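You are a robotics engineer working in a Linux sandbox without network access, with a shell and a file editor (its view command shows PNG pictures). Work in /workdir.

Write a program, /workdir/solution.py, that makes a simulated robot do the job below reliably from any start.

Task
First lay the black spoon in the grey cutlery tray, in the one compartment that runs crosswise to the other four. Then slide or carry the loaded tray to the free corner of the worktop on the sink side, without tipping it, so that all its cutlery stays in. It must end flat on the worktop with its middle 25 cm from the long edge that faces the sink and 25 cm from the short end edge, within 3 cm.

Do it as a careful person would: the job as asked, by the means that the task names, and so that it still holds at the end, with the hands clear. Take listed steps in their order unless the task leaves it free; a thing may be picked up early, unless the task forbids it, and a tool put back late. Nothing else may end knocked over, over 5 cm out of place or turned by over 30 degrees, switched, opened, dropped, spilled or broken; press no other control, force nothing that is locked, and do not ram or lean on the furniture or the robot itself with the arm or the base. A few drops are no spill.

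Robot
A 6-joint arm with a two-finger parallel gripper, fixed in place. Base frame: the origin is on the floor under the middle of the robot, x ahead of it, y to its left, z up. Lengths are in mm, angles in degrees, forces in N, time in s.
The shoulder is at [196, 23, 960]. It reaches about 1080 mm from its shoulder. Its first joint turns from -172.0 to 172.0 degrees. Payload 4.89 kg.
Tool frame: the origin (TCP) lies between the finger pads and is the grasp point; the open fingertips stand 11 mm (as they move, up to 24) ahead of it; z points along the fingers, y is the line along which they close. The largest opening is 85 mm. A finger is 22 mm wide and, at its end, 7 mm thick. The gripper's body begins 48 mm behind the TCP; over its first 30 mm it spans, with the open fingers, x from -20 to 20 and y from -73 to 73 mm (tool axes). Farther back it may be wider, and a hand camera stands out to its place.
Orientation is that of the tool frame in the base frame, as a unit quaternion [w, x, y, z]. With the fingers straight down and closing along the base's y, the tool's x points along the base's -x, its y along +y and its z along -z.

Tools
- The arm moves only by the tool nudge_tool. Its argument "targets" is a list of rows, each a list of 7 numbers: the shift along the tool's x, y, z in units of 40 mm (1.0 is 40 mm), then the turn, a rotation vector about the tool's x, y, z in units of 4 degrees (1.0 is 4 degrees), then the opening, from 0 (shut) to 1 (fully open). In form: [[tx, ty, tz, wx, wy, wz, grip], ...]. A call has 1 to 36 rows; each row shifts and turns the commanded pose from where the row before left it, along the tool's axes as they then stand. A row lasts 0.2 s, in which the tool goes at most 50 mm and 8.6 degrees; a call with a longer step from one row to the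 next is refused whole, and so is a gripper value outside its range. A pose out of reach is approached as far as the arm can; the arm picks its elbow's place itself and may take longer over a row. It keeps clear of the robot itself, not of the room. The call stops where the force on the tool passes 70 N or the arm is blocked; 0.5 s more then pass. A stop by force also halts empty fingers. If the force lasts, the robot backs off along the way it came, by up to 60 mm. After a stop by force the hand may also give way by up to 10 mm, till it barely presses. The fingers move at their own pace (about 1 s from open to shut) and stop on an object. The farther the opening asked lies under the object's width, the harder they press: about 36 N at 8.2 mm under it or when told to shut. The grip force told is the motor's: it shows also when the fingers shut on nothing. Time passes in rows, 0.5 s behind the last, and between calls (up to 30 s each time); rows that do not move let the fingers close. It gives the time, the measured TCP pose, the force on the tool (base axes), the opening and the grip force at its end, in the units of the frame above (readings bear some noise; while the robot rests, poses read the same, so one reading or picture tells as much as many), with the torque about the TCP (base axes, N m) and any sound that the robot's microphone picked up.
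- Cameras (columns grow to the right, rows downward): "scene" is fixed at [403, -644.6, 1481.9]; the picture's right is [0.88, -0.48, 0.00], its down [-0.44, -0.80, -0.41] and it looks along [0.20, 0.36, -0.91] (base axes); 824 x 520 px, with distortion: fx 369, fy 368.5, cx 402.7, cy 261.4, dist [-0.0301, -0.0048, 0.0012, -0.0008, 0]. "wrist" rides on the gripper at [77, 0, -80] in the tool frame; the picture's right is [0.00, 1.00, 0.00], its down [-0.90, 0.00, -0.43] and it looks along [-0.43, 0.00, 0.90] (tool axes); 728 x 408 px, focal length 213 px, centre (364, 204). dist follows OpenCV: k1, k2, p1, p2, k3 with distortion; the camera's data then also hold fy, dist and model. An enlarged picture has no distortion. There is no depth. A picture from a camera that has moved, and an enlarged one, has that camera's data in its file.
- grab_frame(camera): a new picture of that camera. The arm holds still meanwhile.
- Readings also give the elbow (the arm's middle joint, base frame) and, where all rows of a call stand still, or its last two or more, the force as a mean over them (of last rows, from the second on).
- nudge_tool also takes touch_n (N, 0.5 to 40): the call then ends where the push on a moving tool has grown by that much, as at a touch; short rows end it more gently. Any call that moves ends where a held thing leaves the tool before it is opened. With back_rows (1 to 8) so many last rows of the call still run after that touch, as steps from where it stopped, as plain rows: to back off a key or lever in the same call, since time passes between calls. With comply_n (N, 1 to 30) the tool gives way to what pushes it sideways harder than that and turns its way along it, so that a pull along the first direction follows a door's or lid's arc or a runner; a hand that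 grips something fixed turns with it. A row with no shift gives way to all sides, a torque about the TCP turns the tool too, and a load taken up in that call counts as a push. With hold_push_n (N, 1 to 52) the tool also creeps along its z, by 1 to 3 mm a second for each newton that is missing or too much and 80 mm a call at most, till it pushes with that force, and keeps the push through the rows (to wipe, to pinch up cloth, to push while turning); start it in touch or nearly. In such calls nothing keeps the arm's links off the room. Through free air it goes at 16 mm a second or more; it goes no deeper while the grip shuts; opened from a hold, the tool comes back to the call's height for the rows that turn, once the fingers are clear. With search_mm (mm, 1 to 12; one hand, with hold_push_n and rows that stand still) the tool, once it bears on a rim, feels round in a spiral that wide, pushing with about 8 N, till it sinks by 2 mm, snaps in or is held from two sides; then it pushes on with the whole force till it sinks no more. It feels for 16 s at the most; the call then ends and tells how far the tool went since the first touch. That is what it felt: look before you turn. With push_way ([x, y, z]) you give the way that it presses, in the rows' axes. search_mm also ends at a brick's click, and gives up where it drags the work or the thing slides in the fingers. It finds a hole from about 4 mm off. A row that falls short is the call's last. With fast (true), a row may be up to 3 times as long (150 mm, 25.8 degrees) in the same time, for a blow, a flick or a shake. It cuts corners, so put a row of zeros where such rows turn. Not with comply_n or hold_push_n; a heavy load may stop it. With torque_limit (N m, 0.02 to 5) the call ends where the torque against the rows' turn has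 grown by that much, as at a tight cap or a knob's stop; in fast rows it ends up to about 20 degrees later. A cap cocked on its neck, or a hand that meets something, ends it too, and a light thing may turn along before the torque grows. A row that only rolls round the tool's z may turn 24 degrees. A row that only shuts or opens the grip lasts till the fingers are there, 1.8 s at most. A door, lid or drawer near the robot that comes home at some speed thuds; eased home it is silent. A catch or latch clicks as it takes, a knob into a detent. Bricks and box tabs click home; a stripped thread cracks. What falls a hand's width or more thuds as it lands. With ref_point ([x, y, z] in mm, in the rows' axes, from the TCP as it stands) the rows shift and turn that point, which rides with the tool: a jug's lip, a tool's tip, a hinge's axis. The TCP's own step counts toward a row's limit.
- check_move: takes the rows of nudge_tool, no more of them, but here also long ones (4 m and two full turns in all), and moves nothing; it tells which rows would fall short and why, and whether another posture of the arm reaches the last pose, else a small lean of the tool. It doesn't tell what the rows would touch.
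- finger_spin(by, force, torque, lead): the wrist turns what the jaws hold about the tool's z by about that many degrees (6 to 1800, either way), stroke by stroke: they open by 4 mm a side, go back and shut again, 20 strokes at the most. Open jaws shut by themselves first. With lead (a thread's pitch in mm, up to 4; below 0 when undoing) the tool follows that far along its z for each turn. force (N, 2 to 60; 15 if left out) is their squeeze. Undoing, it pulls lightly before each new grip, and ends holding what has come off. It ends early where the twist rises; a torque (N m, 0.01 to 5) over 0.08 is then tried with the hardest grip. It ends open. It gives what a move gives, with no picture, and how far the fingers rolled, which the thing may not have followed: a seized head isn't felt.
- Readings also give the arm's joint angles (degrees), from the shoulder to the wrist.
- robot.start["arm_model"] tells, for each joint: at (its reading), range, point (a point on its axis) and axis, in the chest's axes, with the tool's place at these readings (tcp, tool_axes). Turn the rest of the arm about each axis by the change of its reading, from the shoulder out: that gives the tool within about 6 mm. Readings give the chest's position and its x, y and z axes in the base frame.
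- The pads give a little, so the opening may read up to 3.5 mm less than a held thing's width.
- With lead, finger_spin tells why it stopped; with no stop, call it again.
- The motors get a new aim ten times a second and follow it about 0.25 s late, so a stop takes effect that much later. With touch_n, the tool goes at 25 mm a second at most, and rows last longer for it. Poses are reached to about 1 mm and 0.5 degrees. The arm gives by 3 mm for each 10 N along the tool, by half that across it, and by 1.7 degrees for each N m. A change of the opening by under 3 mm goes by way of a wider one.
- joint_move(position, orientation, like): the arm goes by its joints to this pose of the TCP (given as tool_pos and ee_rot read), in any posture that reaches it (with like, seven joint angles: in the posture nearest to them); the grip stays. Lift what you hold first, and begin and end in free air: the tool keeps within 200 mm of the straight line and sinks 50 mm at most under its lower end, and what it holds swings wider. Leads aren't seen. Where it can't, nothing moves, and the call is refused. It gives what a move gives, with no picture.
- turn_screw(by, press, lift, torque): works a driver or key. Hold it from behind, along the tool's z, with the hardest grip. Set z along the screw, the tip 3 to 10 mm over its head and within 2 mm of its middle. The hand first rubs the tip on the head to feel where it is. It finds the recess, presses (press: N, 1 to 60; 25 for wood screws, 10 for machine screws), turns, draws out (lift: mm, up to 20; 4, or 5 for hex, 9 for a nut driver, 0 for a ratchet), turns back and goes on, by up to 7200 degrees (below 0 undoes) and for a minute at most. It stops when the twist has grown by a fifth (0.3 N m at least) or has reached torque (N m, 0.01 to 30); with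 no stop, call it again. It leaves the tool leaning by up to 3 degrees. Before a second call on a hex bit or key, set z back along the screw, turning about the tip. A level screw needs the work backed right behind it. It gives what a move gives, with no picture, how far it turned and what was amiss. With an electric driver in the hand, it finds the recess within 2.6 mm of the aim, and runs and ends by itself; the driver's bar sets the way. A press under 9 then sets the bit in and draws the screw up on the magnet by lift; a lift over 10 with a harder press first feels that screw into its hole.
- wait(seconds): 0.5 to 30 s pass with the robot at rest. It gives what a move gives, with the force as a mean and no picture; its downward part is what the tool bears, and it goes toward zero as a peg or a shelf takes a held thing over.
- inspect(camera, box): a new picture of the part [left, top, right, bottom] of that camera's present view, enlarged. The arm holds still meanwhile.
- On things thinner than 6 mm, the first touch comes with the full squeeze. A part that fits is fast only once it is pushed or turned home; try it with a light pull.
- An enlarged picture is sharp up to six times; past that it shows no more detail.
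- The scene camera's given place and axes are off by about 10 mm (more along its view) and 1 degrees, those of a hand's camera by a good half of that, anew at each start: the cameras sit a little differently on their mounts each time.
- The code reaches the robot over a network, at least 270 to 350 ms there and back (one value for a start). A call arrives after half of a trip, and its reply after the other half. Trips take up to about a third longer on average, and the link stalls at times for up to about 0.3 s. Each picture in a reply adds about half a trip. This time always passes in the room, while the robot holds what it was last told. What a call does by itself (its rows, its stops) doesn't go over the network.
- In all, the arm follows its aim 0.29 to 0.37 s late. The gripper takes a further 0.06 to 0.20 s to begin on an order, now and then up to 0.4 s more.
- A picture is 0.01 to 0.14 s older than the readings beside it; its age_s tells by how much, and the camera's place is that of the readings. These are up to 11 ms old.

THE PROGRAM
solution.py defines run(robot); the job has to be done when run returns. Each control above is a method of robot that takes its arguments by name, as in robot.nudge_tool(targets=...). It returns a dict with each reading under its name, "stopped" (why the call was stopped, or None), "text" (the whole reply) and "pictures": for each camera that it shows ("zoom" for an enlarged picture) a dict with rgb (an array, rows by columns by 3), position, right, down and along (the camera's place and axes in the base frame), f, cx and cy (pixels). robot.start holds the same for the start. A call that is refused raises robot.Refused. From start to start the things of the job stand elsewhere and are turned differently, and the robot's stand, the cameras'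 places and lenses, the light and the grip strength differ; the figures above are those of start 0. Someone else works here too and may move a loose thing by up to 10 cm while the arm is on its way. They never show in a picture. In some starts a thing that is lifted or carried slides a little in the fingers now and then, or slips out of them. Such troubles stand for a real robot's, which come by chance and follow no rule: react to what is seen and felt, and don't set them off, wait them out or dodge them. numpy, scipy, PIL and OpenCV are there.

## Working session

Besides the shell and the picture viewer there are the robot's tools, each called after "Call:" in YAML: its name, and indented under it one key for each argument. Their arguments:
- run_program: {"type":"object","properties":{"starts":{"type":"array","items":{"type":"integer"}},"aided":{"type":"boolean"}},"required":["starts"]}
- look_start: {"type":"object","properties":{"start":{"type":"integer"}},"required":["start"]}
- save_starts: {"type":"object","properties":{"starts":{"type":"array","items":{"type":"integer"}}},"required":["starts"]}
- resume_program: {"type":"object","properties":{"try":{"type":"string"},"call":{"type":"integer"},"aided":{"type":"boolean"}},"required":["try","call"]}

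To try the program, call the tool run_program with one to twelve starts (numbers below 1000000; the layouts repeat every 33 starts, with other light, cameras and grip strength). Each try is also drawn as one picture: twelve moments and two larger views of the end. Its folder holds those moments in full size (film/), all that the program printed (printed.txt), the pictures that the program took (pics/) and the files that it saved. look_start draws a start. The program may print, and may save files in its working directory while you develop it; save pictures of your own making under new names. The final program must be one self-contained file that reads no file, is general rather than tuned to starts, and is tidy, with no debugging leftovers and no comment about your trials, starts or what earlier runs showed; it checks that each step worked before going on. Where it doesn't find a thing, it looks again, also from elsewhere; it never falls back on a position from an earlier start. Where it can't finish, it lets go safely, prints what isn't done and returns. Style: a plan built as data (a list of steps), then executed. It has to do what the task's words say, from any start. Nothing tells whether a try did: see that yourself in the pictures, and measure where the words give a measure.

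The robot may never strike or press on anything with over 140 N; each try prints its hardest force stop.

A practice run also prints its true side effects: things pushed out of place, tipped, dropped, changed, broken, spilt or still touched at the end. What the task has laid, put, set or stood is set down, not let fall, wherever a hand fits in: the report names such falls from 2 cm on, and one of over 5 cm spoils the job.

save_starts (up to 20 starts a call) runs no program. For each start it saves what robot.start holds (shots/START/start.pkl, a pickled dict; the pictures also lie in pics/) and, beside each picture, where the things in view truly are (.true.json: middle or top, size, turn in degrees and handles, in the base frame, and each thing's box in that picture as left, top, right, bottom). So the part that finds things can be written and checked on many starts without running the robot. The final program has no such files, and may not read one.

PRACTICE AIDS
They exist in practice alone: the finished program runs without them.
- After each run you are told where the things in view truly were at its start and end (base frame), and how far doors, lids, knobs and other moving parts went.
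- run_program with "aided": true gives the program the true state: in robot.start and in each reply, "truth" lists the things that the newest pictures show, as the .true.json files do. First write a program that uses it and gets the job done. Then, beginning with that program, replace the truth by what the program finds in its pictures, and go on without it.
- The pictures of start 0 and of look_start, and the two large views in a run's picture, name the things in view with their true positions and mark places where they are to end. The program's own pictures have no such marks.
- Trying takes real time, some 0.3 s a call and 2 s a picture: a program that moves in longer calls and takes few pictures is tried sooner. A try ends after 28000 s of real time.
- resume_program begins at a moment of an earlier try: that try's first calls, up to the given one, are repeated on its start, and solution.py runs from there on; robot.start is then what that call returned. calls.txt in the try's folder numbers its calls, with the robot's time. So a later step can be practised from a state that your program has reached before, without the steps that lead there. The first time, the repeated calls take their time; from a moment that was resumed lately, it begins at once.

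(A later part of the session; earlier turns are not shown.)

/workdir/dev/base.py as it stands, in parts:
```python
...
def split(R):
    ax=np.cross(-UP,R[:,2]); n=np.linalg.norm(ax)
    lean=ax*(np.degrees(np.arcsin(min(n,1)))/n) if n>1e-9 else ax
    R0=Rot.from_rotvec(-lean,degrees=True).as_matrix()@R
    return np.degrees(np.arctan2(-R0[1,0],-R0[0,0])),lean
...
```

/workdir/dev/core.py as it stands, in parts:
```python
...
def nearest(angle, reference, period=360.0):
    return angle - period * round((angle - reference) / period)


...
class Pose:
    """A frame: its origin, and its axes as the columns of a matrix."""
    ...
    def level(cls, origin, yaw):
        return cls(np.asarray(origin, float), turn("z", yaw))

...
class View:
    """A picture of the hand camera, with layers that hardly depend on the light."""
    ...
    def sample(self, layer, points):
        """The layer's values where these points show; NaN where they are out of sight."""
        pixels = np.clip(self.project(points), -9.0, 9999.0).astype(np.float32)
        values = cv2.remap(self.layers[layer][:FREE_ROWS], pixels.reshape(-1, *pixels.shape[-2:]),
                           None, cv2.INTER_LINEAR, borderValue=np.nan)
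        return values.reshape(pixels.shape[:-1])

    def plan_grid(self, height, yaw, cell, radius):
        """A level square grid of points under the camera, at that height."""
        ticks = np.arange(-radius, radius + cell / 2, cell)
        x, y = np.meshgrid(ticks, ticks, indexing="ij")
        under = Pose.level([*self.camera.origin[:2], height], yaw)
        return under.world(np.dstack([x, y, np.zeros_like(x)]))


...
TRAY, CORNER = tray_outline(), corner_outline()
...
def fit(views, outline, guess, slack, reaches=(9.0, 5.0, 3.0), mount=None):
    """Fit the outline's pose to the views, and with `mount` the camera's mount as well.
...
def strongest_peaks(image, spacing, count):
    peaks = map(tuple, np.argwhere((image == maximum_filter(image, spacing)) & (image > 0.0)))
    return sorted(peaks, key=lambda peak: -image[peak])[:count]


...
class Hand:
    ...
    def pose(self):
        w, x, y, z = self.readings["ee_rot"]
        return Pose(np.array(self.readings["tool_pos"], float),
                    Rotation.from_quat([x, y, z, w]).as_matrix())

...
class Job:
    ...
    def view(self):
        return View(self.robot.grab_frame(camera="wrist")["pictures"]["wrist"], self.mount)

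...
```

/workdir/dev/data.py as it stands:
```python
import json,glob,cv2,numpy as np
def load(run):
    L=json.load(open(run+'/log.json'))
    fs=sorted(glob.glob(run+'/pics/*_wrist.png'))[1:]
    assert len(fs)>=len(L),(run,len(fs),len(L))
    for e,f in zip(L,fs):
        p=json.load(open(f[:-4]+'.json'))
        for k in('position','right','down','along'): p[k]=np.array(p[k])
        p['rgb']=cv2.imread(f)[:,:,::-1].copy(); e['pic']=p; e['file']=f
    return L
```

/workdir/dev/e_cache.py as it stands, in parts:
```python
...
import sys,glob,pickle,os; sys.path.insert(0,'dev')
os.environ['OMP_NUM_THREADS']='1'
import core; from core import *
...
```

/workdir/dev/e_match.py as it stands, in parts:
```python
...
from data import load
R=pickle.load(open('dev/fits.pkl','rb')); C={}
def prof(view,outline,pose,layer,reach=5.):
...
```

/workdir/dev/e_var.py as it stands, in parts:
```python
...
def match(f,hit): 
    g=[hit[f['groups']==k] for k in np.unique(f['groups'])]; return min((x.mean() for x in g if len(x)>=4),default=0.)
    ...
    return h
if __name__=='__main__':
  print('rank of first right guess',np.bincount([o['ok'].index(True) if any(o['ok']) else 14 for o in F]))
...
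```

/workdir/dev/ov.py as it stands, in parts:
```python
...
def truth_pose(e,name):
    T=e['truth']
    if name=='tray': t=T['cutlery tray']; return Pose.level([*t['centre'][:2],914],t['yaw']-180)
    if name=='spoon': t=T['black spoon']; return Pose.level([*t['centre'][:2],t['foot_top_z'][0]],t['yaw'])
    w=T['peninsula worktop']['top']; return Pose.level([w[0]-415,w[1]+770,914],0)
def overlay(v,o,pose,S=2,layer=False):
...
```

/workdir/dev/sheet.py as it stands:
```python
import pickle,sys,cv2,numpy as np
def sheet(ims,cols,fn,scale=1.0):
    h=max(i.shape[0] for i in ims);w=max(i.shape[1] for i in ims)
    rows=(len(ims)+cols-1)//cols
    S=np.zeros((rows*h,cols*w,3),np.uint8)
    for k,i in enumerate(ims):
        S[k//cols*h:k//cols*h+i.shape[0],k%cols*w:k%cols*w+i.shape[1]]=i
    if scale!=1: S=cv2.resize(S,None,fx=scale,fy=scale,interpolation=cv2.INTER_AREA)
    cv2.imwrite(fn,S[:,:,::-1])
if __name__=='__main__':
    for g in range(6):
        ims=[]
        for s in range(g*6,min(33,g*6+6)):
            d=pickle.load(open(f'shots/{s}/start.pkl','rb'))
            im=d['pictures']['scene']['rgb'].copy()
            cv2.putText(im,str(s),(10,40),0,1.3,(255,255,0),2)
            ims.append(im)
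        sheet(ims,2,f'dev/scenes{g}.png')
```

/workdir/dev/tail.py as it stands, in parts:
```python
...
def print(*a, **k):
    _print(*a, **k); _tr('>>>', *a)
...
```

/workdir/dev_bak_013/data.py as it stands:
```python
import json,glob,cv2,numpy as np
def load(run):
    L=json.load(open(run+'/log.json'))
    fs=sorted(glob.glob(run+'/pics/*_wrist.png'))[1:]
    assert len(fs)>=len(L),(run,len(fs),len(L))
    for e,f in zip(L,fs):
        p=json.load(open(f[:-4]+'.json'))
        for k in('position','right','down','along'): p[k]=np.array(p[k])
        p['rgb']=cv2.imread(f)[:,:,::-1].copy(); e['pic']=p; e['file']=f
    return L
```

```bash
cd /workdir; cat > dev/e_guess.py <<'E'
import sys,glob,pickle,os; sys.path.insert(0,'dev')
os.environ['OMP_NUM_THREADS']='1'
import core; from core import *
from data import load
from multiprocessing import Pool
cv2.setNumThreads(1)
def guesses(view, outline, height, yaws, dil, either, soft=0.08):
    cell, radius, margin = 4.0, 560.0, 110
    size = int(2 * radius / cell) + 1
    ticks = np.arange(size) - size // 2
    out = []
    for yaw in yaws:
        grid = view.plan_grid(height + outline.points[:, 2].mean(), yaw, cell, radius)
        plan = view.sample(outline.layer, grid); light=view.sample('light',grid)
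        falls = {}
        for axis in (0, 1):
            away = np.expand_dims(np.sign(ticks), 1 - axis).astype(np.float32)
            fall = np.tanh(np.nan_to_num(-np.gradient(plan, axis=axis) * away) / soft)
            fall = cv2.blur(fall, (11, 1) if axis == 0 else (1, 11))
            if either:
                g=np.abs(cv2.blur(np.tanh(np.nan_to_num(np.gradient(light,axis=axis))/soft),(11, 1) if axis == 0 else (1, 11)))
                fall=np.maximum(fall,either*g)
            fall = cv2.dilate(fall, np.ones((dil, 1) if axis == 0 else (1, dil)))
            for sign in (-1, 1):
                falls[axis, sign] = np.pad(fall * (away == sign), margin)
        score = np.zeros((size, size), np.float32)
        for point, normal in zip(outline.points, outline.normals):
            axis = int(abs(normal[1]))
            i, j = np.round(point[:2] / cell).astype(int) + margin
            score += falls[axis, int(normal[axis])][i:i + size, j:j + size]
        out += [(score[peak], Pose.level([*grid[peak][:2], height], yaw)) for peak in strongest_peaks(score, 5, 5)]
    return [pose for _, pose in sorted(out, key=lambda guess: -guess[0])[:14]]
V=[(2,0),(3,0),(4,0),(2,.6),(3,.6),(3,1.),(4,.6)]
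R=pickle.load(open('dev/fits.pkl','rb'))
def one(run):
    L=load(run); rng=np.random.default_rng(len(L)); out=[]
    for r in R:
        if r['run']!=run: continue
        for rep in range(2):
            m=np.array(L[-1]['mount'])+rng.normal(size=6)*[5,5,7,.7,.7,.7]
            v=View(L[r['i']]['pic'],m); tp=r['tp']; f=fit([v],TRAY,tp,[30,30,12,5,0],(14,9,5,3))
            if f.seen<40: continue
            off=rng.uniform(-1.5,1.5); yaws=[off+a+b for a in (0,180) for b in (-3,0,3)]; row=[]
            for var in V:
                G=guesses(v,TRAY,914,yaws,*var)
                ok=[norm((g.origin-f.pose.origin)[:2])<13 and abs(nearest(g.yaw-f.pose.yaw,0))<3.1 for g in G]
                row.append(ok.index(True) if any(ok) else 14)
            out.append(row)
    return out
if __name__=='__main__':
    with Pool(2) as p: A=np.array(sum(p.map(one,sorted({r['run'] for r in R}),1),[]))
    for v,a in zip(V,A.T): print(v,np.bincount(a,minlength=15))
E
time python dev/e_guess.py
```

```text
(2, 0) [252  15   7   9   4   3   3   0   2   0   0   0   0   1   8]
(3, 0) [276   7   2   3   2   1   0   1   2   1   1   0   0   0   8]
(4, 0) [281   5   4   1   1   3   0   2   0   0   1   1   0   0   5]
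(2, 0.6) [288   2   1   1   1   1   2   1   1   1   1   0   0   0   4]
(3, 0.6) [285   3   3   1   1   0   0   1   1   1   1   2   1   0   4]
(3, 1.0) [286   2   2   1   0   0   0   0   1   0   1   0   0   2   9]
(4, 0.6) [283   4   1   3   1   0   1   2   0   1   1   1   0   0   6]
real	6m47.808s
user	12m22.943s
sys	0m3.402s
```

```bash
cd /workdir; grep -h "locate corner" runs/0{12,13,14,15,16,17,32}_*/trace.txt | awk '{print $NF, $(NF-1)}' | sort -n | uniq -c | head -20; grep "locate corner" runs/032*/trace.txt | sed -E 's/ +/ /g' | cut -c6-; echo; grep -h "confirm spoon" runs/032*/trace.txt | sed -E 's/.*\] //' | awk '{printf "%s/%s/%s  ",$1,$2,$4}'; echo; grep -h " ms " runs/032*/trace.txt | sed -E 's/ +/ /g; s/array//' | cut -c1-110 | head -70
```

```text
      5 0.89 21
      1 0.9 22
      9 1.0 19
     18 1.0 20
     48 1.0 21
      5 1.0 22
      6 1.0 23
032_start126/trace.txt: #0 locate corner [ 0.2 2.9 -14. -0.2] 21 1.0
032_start126/trace.txt: #8 locate corner [-1.8 -1.2 0. 0. ] 21 1.0
032_start133/trace.txt: #0 locate corner [-11.3 5.1 -14. -0.1] 23 1.0
032_start133/trace.txt: #7 locate corner [ 0.4 -2.5 -0.1 0.2] 21 1.0
032_start2005/trace.txt: #0 locate corner [ 2.2 5.7 -14. 0.2] 21 1.0
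032_start2005/trace.txt: #8 locate corner [-0.6 -1.2 -0.2 -0.1] 21 1.0
032_start2007/trace.txt: #0 locate corner [ -7.4 5.1 -14. -0.8] 21 1.0
032_start2007/trace.txt: #8 locate corner [ 0.3 -0.8 -0.3 -0. ] 20 1.0
032_start2016/trace.txt: #0 locate corner [ -7.7 -3.6 -14. -0.6] 19 1.0
032_start2016/trace.txt: #8 locate corner [-0.8 -0.9 -0.2 0.1] 21 1.0
032_start2034/trace.txt: #0 locate corner [ -1. -1. -14. 0.5] 21 1.0
032_start2034/trace.txt: #8 locate corner [-1.6 -0.2 0. -0.1] 21 1.0
032_start2054/trace.txt: #0 locate corner [ -9.4 8.1 -14. -0.4] 21 0.89
032_start2054/trace.txt: #8 locate corner [ 0.1 1.1 -0.2 -0.7] 21 0.89
032_start2059/trace.txt: #0 locate corner [ -1.4 7.2 -14. 0.7] 23 1.0
032_start2059/trace.txt: #8 locate corner [-1.8 -0.8 -0.1 -0.1] 21 1.0
032_start2061/trace.txt: #0 locate corner [-12.7 1.5 -14. -0.4] 19 1.0
032_start2061/trace.txt: #7 locate corner [ 0.7 -1.3 -0.3 0.1] 20 1.0
032_start2100/trace.txt: #0 locate corner [ 0.3 0.2 -14. 0.1] 21 1.0
032_start2100/trace.txt: #8 locate corner [-0.1 -2.1 0.2 0.3] 20 1.0
032_start2129/trace.txt: #0 locate corner [ 1.3 1. -14. 0.2] 21 1.0
032_start2129/trace.txt: #8 locate corner [ 0.2 -1.3 0. -0.2] 21 1.0
032_start2154/trace.txt: #0 locate corner [-11.5 10.7 -14. -0.3] 23 1.0
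032_start2154/trace.txt: #8 locate corner [-0.4 0. -0.1 -0.1] 20 1.0

28/1.0/0.3  18/0.0/0.0  30/1.0/0.8  16/1.0/0.2  20/0.95/0.5  14/0.86/0.2  26/1.0/0.4  18/1.0/0.4  24/1.0/0.6  18/1.0/0.4  28/1.0/0.4  18/1.0/0.2  24/1.0/0.7  18/1.0/0.1  24/0.88/0.5  18/0.78/0.8  26/1.0/0.5  14/1.0/1.5  22/1.0/0.1  14/1.0/0.1  26/1.0/0.3  18/1.0/0.8  20/1.0/1.0  12/1.0/0.0  24/1.0/0.6  18/0.0/0.0  24/1.0/0.6  16/1.0/0.6  26/1.0/0.2  18/1.0/0.4  20/0.85/0.5  12/0.0/0.0  24/0.96/0.4  10/1.0/0.0  26/1.0/0.6  18/0.0/0.0  25/1.0/0.6  16/1.0/0.1  28/1.0/0.5  14/1.0/1.3  30/1.0/0.6  14/1.0/0.6  36/1.0/0.5  15/1.0/0.6  24/1.0/1.1  16/0.12/2.6  24/1.0/0.6  16/1.0/1.1  26/1.0/0.6  14/1.0/0.3  20/1.0/0.8  14/1.0/0.8  
 #12 ms ('spoon0', ([-0.4, 0.7, -0.5, -0.4, 0. ]), 1.0, 0.73, 0.0)
 #18 ms ('spoon0', ([ 0.2, 0.9, -0.5, 0.4, 0. ]), 1.0, 0.76, 0.0)
 #25 ms ('spoon0', ([ 0.3, 1.1, -0.5, -0.1, 0. ]), 0.93, 0.72, 4.0)
 #33 ms ('spoon0', ([-0.2, 1. , -0.5, -0.3, 0. ]), 0.88, 0.83, 4.0)
 #11 ms ('spoon0', ([-0.2, 0.8, -0.6, -0.3, 0. ]), 0.97, 0.52, 0.0)
 #18 ms ('spoon0', ([-0.9, -0.1, -0.6, 0.4, 0. ]), 1.0, 0.42, 4.0)
 #26 ms ('spoon0', ([-0.7, -0.1, -0.6, -0.4, 0. ]), 1.0, 0.42, 4.0)
 #12 ms ('spoon0', ([ 0.2, -0.3, -0.7, 0.2, 0. ]), 1.0, 0.39, 0.0)
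 #18 ms ('spoon0', ([ 0.2, -0.9, -0.7, -0.4, 0. ]), 1.0, 0.31, 0.0)
 #24 ms ('spoon0', ([ 0.5, -0.4, -0.7, 0.4, 0. ]), 1.0, 0.31, 0.0)
 #30 ms ('spoon0', ([ 0.7, -0.6, -0.7, -0.1, 0. ]), 0.97, 0.38, 0.0)
 #34 ms ('spoon0', ([ 0.7, -0.3, -0.7, 0.3, 0. ]), 1.0, 0.34, 0.0)
 #41 ms ('spoon0', ([-0.1, -0.7, -0.7, -0. , 0. ]), 0.93, 0.56, 4.0)
 #47 ms ('spoon0', ([-0.4, -0.4, -0.7, -0.1, 0. ]), 0.9, 0.5, 4.0)
 #55 ms ('spoon0', ([-0.2, -0.7, -0.7, -0.1, 0. ]), 0.88, 0.72, 4.0)
 #12 ms ('spoon0', ([ 1.6, -0.2, -0.8, -0.5, 0. ]), 1.0, 0.36, 0.0)
 #19 ms ('spoon0', ([ 0.6, -0.1, -0.8, -0.5, 0. ]), 0.97, 0.37, 4.0)
 #27 ms ('spoon0', ([ 1.3, 0.4, -0.8, -0.4, 0. ]), 1.0, 0.35, 4.0)
 #12 ms ('spoon0', ([-0.8, 0.4, -0.7, 0. , 0. ]), 0.95, 0.68, 0.0)
 #19 ms ('spoon0', ([-1.1, 0.8, -0.7, 0. , 0. ]), 0.97, 0.37, 4.0)
 #27 ms ('spoon0', ([-1.3, 0.8, -0.7, 0.2, 0. ]), 0.95, 0.44, 4.0)
 #12 ms ('spoon0', ([ 0.7, 0.7, -0.5, 0.2, 0. ]), 1.0, 0.49, 0.0)
 #19 ms ('spoon0', ([-0.3, 0.3, -0.5, 0.4, 0. ]), 0.88, 0.76, 4.0)
 #27 ms ('spoon0', ([-0. , 0.1, -0.5, -0.4, 0. ]), 0.9, 0.56, 4.0)
 #12 ms ('spoon0', ([-1.4, -0.7, -0.7, -0.8, 0. ]), 0.95, 0.71, 0.0)
 #19 ms ('spoon0', ([-3.2, -1.2, -0.7, -0.3, 0. ]), 0.97, 0.5, 4.0)
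 #27 ms ('spoon0', ([-2.8, -0.6, -0.7, -0.1, 0. ]), 0.97, 0.5, 4.0)
 #12 ms ('spoon0', ([ 1.3, -1.2, -0.6, -0.6, 0. ]), 1.0, 0.75, 0.0)
 #18 ms ('spoon0', ([ 1.5, -0.5, -0.6, -0.3, 0. ]), 1.0, 0.73, 0.0)
 #24 ms ('spoon0', ([ 0.9, -0.6, -0.6, 0.1, 0. ]), 1.0, 0.73, 0.0)
 #31 ms ('spoon0', ([-1.2, -0.7, -0.6, 0. , 0. ]), 0.78, 1.17, 4.0)
 #39 ms ('spoon0', ([-0.3, -0.3, -0.6, -0.4, 0. ]), 0.88, 0.75, 4.0)
 #11 ms ('spoon0', ([-1.1, 0. , -0.8, -0.2, 0. ]), 1.0, 0.46, 0.0)
 #17 ms ('spoon0', ([-1.2, -0. , -0.8, -0. , 0. ]), 0.97, 0.51, 0.0)
 #24 ms ('spoon0', ([-0.4, -0.8, -0.8, 0. , 0. ]), 1.0, 0.42, 4.0)
 #32 ms ('spoon0', ([-0.6, -0.3, -0.8, 0.4, 0. ]), 0.97, 0.5, 4.0)
 #12 ms ('spoon0', ([ 0.6, -0.1, -0.3, 0.1, 0. ]), 1.0, 0.51, 0.0)
 #18 ms ('spoon0', ([-0.1, -0.5, -0.3, -0.4, 0. ]), 1.0, 0.53, 0.0)
 #26 ms ('spoon0', ([ 0.3, -0.1, -0.3, 0.2, 0. ]), 1.0, 0.4, 0.0)
 #32 ms ('spoon0', ([ 0.8, 1.1, -0.3, 0.5, 0. ]), 0.93, 0.56, 0.0)
 #36 ms ('spoon0', ([ 0.1, 0. , -0.3, -0.1, 0. ]), 1.0, 0.38, 0.0)
 #43 ms ('spoon0', ([ 0.1, 0.1, -0.3, -0.4, 0. ]), 1.0, 0.38, 4.0)
 #51 ms ('spoon0', ([ 1.1, 0.7, -0.3, 0.4, 0. ]), 0.95, 0.42, 4.0)
 #13 ms ('spoon0', ([ 0.9, -0.3, -0.5, 0.3, 0. ]), 1.0, 0.4, 0.0)
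 #20 ms ('spoon0', ([-0.5, 0.2, -0.5, 0.3, 0. ]), 0.95, 0.47, 4.0)
 #28 ms ('spoon0', ([-0.2, 0.2, -0.5, 0.2, 0. ]), 0.93, 0.56, 4.0)
 #12 ms ('spoon0', ([ 1.7, 1.2, -0.6, 0.5, 0. ]), 1.0, 0.35, 0.0)
 #18 ms ('spoon0', ([ 1.7, 1.1, -0.6, 0.4, 0. ]), 1.0, 0.32, 0.0)
 #24 ms ('spoon0', ([ 0.7, 1.5, -0.6, 0.2, 0. ]), 1.0, 0.33, 0.0)
 #30 ms ('spoon0', ([ 1.3, 1.1, -0.6, 0.1, 0. ]), 1.0, 0.35, 0.0)
 #37 ms ('spoon0', ([ 1.4, 0.7, -0.6, 0.2, 0. ]), 1.0, 0.38, 4.0)
 #45 ms ('spoon0', ([ 0.4, 0.6, -0.6, -0.1, 0. ]), 1.0, 0.34, 4.0)grep: runs/012_*/trace.txt: No such file or directory
```

```bash
cd /workdir; grep "locate corner" runs/0*/trace.txt | grep -v " 1.0$" | sed -E 's/ +/ /g'; cat > dev/g3.py <<'E'
import sys; sys.path.insert(0,'dev')
from glare import *
from data import load; from ov import truth_pose, overlay
ims=[]
for a in sys.argv[1:]:
    run,idx=a.split(':'); L=load('runs/'+run)
    for i in map(int,idx.split(',')):
        e=L[i]; v=View(e['pic'],np.array(L[-1]['mount'])); f=fit([v],CORNER,truth_pose(L[0],'corner'),[5,5,0,2,0],(4,3))
        print(run,i,f.seen,f.match,f.pose.origin-truth_pose(L[0],'corner').origin,f.pose.yaw)
        ims+=[overlay(v,CORNER,f.pose)[:,300:1056],overlay(v,CORNER,f.pose,layer=True)[:,300:1056]]
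sheet(ims,2,'dev/m.png',1)
E
python dev/g3.py 032_start2054:8 032_start2129:8 032_start2007:8
```

```text
runs/013_start6/trace.txt: #0 locate corner [ 6. -1.5 -14. -0.8] 22 0.9
runs/014_start14/trace.txt: #7 locate corner [ 0.6 2.3 -0.1 -0.9] 21 0.89
runs/016_start24/trace.txt: #13 locate corner [-5.4 -6.6 -0.2 -0.5] 21 0.89
runs/017_start24/trace.txt: #8 locate corner [-0.8 -4.3 -0.2 -0.1] 21 0.89
runs/032_start2054/trace.txt: #0 locate corner [ -9.4 8.1 -14. -0.4] 21 0.89
runs/032_start2054/trace.txt: #8 locate corner [ 0.1 1.1 -0.2 -0.7] 21 0.89
032_start2054 8 21 0.8888888888888888 [0.21386357 0.96891118 0.        ] -0.702668393889157
032_start2129 8 21 1.0 [ 0.17020064 -1.35403092  0.        ] -0.21134991153854527
032_start2007 8 20 1.0 [ 0.38398977 -0.83003936  0.        ] -0.038928621339739955
```

View /workdir/dev/m.png

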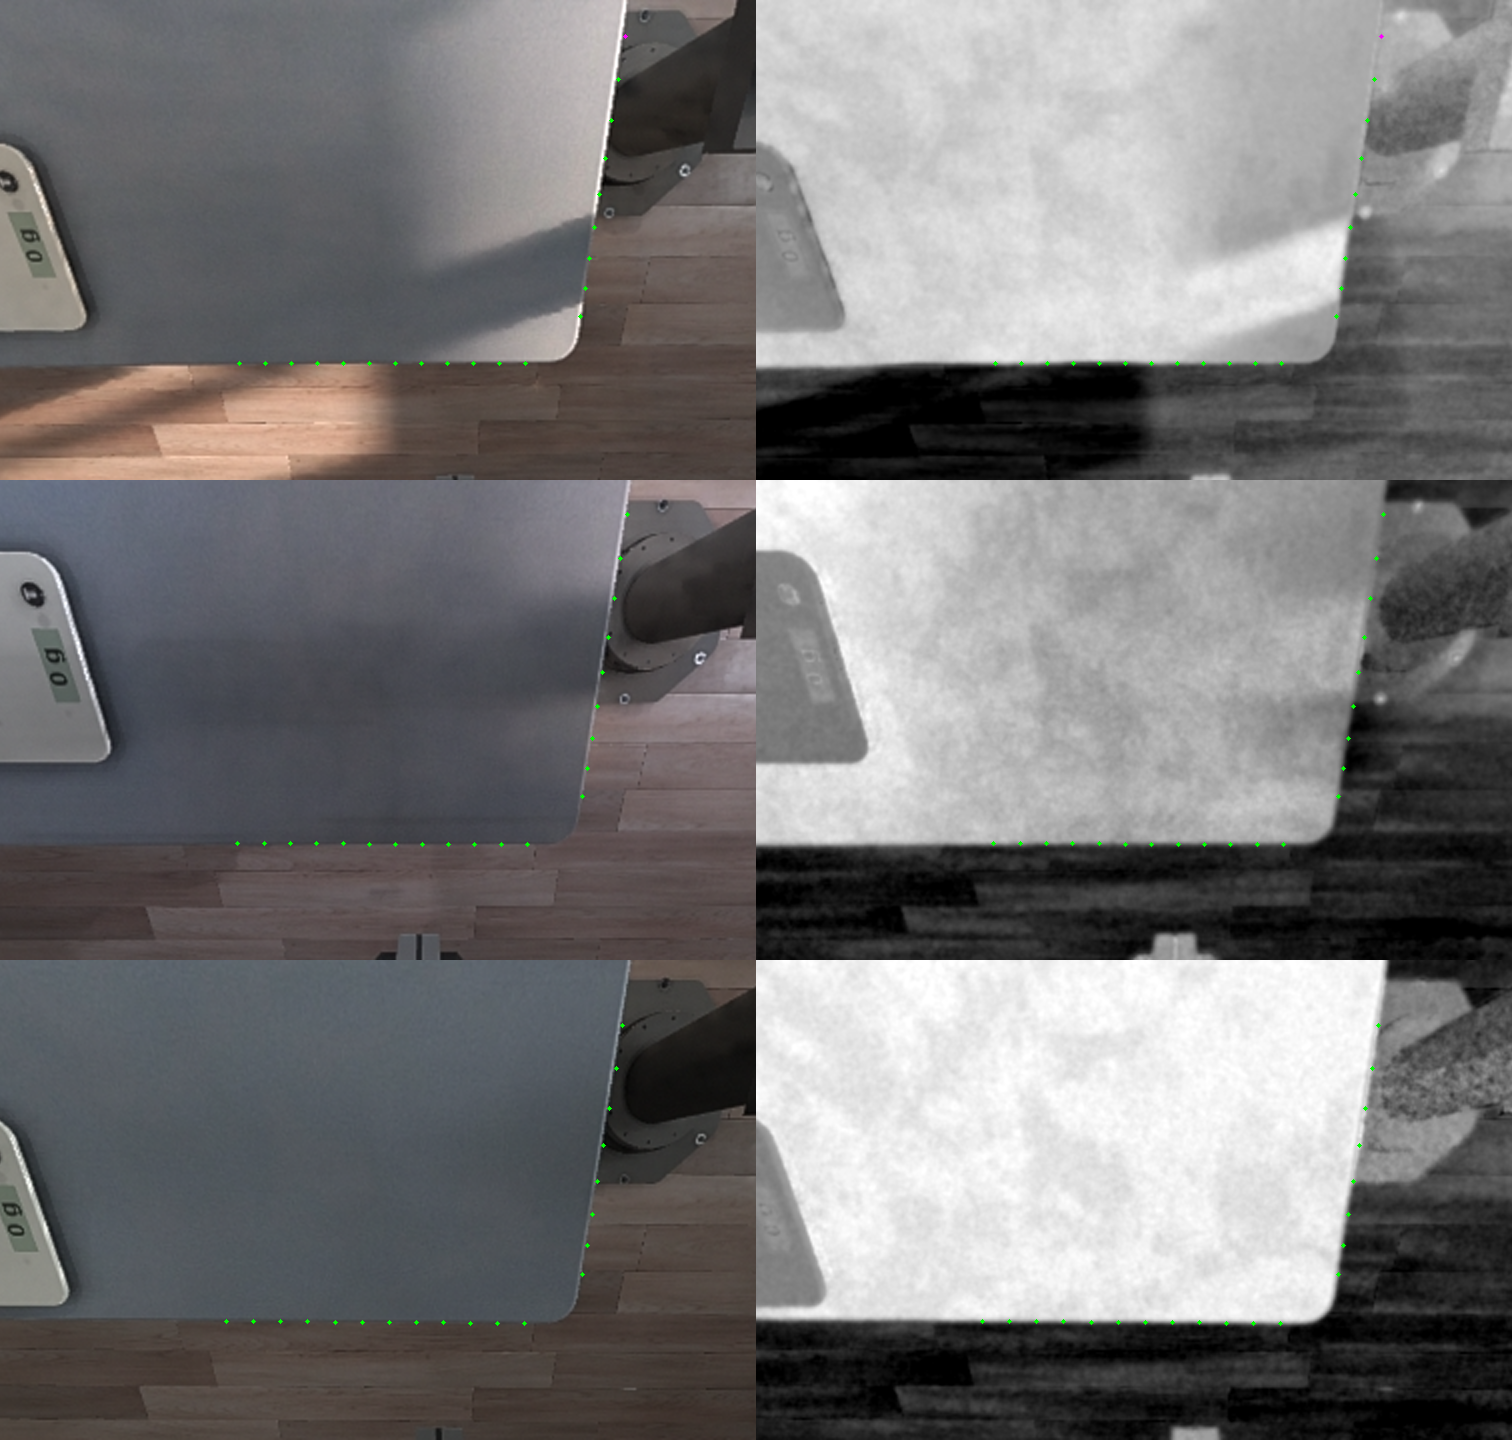

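```bash
cd /workdir; cat > dev/e_var3.py <<'E'
import sys; sys.path.insert(0,'dev')
from e_var import *
for thr in (.04,.05,.06):
  for wgt in (.5,.6,.7,.8,1.):
    def h(f):
        if not len(f['hit']): return f['hit']
        return np.maximum(f['hit'],wgt*(np.abs(f['l'][:,np.abs(f['o'])<=2]).max(axis=1)>thr))
    rows=[]
    for o in F:
        t=o['true']; n=len(t['hit'])
        if n<22: continue
        bad=[(len(f['hit'])*(2*match(f,h(f))-1),round(match(f,h(f)),2),len(f['hit']),len(f['hit'])*(h(f).mean()+match(f,h(f))-1) if len(f['hit']) else 0) for f,k in zip(o['fits'],o['ok']) if not k]
        b=max(bad); rows.append((round(n*(2*match(t,h(t))-1)-b[0]),round(match(t,h(t)),2),max([x[1] for x in bad if x[2]>=70],default=0),round(n*(h(t).mean()+match(t,h(t))-1)-max(x[3] for x in bad))))
    A=np.array(rows); print(thr,wgt,'margin',np.sort(A[:,0])[:6],'m2',np.sort(A[:,3])[:6],'true',np.sort(A[:,1])[:6],'false',np.sort(A[:,2])[-5:])
E
python dev/e_var3.py
```

```text
0.04 0.5 margin [ 9. 17. 18. 18. 18. 19.] m2 [10. 15. 16. 17. 18. 18.] true [0.74 0.74 0.74 0.74 0.76 0.77] false [0.76 0.76 0.8  0.8  0.86]
0.04 0.6 margin [10. 15. 15. 17. 18. 18.] m2 [10. 14. 15. 17. 17. 18.] true [0.79 0.79 0.79 0.79 0.81 0.82] false [0.76 0.77 0.8  0.83 0.87]
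0.04 0.7 margin [10. 11. 14. 17. 17. 18.] m2 [10. 10. 13. 17. 17. 17.] true [0.84 0.84 0.84 0.84 0.86 0.86] false [0.78 0.8  0.8  0.86 0.89]
0.04 0.8 margin [ 6. 11. 12. 16. 19. 19.] m2 [ 6. 10. 11. 16. 17. 17.] true [0.9  0.9  0.9  0.9  0.9  0.91] false [0.82 0.82 0.84 0.9  0.91]
0.04 1.0 margin [-2.  9. 12. 12. 12. 12.] m2 [-4.  9.  9.  9. 10. 10.] true [0.97 1.   1.   1.   1.   1.  ] false [0.92 0.92 0.92 0.94 0.96]
0.05 0.5 margin [ 9. 17. 18. 18. 18. 19.] m2 [10. 15. 16. 17. 18. 19.] true [0.74 0.74 0.74 0.74 0.75 0.76] false [0.74 0.74 0.76 0.8  0.86]
0.05 0.6 margin [10. 15. 17. 18. 19. 19.] m2 [10. 14. 17. 18. 18. 18.] true [0.79 0.79 0.79 0.79 0.79 0.8 ] false [0.75 0.76 0.77 0.8  0.87]
0.05 0.7 margin [10. 14. 17. 18. 19. 19.] m2 [10. 13. 17. 18. 18. 18.] true [0.83 0.84 0.84 0.84 0.84 0.84] false [0.77 0.78 0.8  0.8  0.89]
0.05 0.8 margin [11. 12. 18. 19. 19. 19.] m2 [10. 11. 15. 17. 17. 18.] true [0.87 0.88 0.9  0.9  0.9  0.9 ] false [0.82 0.82 0.82 0.82 0.91]
0.05 1.0 margin [ 9. 11. 12. 12. 12. 15.] m2 [ 7.  9. 10. 10. 11. 13.] true [0.95 0.96 0.96 0.96 0.97 1.  ] false [0.88 0.88 0.92 0.92 0.94]
0.06 0.5 margin [ 9. 17. 18. 18. 19. 19.] m2 [10. 16. 16. 17. 19. 19.] true [0.74 0.74 0.74 0.74 0.74 0.75] false [0.74 0.74 0.76 0.8  0.86]
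0.06 0.6 margin [10. 15. 17. 18. 19. 21.] m2 [10. 15. 18. 18. 18. 19.] true [0.78 0.79 0.79 0.79 0.79 0.79] false [0.74 0.76 0.77 0.8  0.87]
0.06 0.7 margin [10. 14. 17. 18. 19. 21.] m2 [10. 13. 18. 18. 18. 19.] true [0.83 0.83 0.84 0.84 0.84 0.84] false [0.76 0.76 0.8  0.8  0.89]
0.06 0.8 margin [11. 12. 18. 19. 19. 19.] m2 [10. 12. 17. 18. 19. 19.] true [0.87 0.87 0.88 0.9  0.9  0.9 ] false [0.8  0.82 0.82 0.82 0.91]
0.06 1.0 margin [11. 12. 12. 12. 12. 18.] m2 [10. 10. 11. 11. 11. 16.] true [0.95 0.96 0.96 0.96 0.96 0.96] false [0.88 0.88 0.92 0.92 0.92]
```

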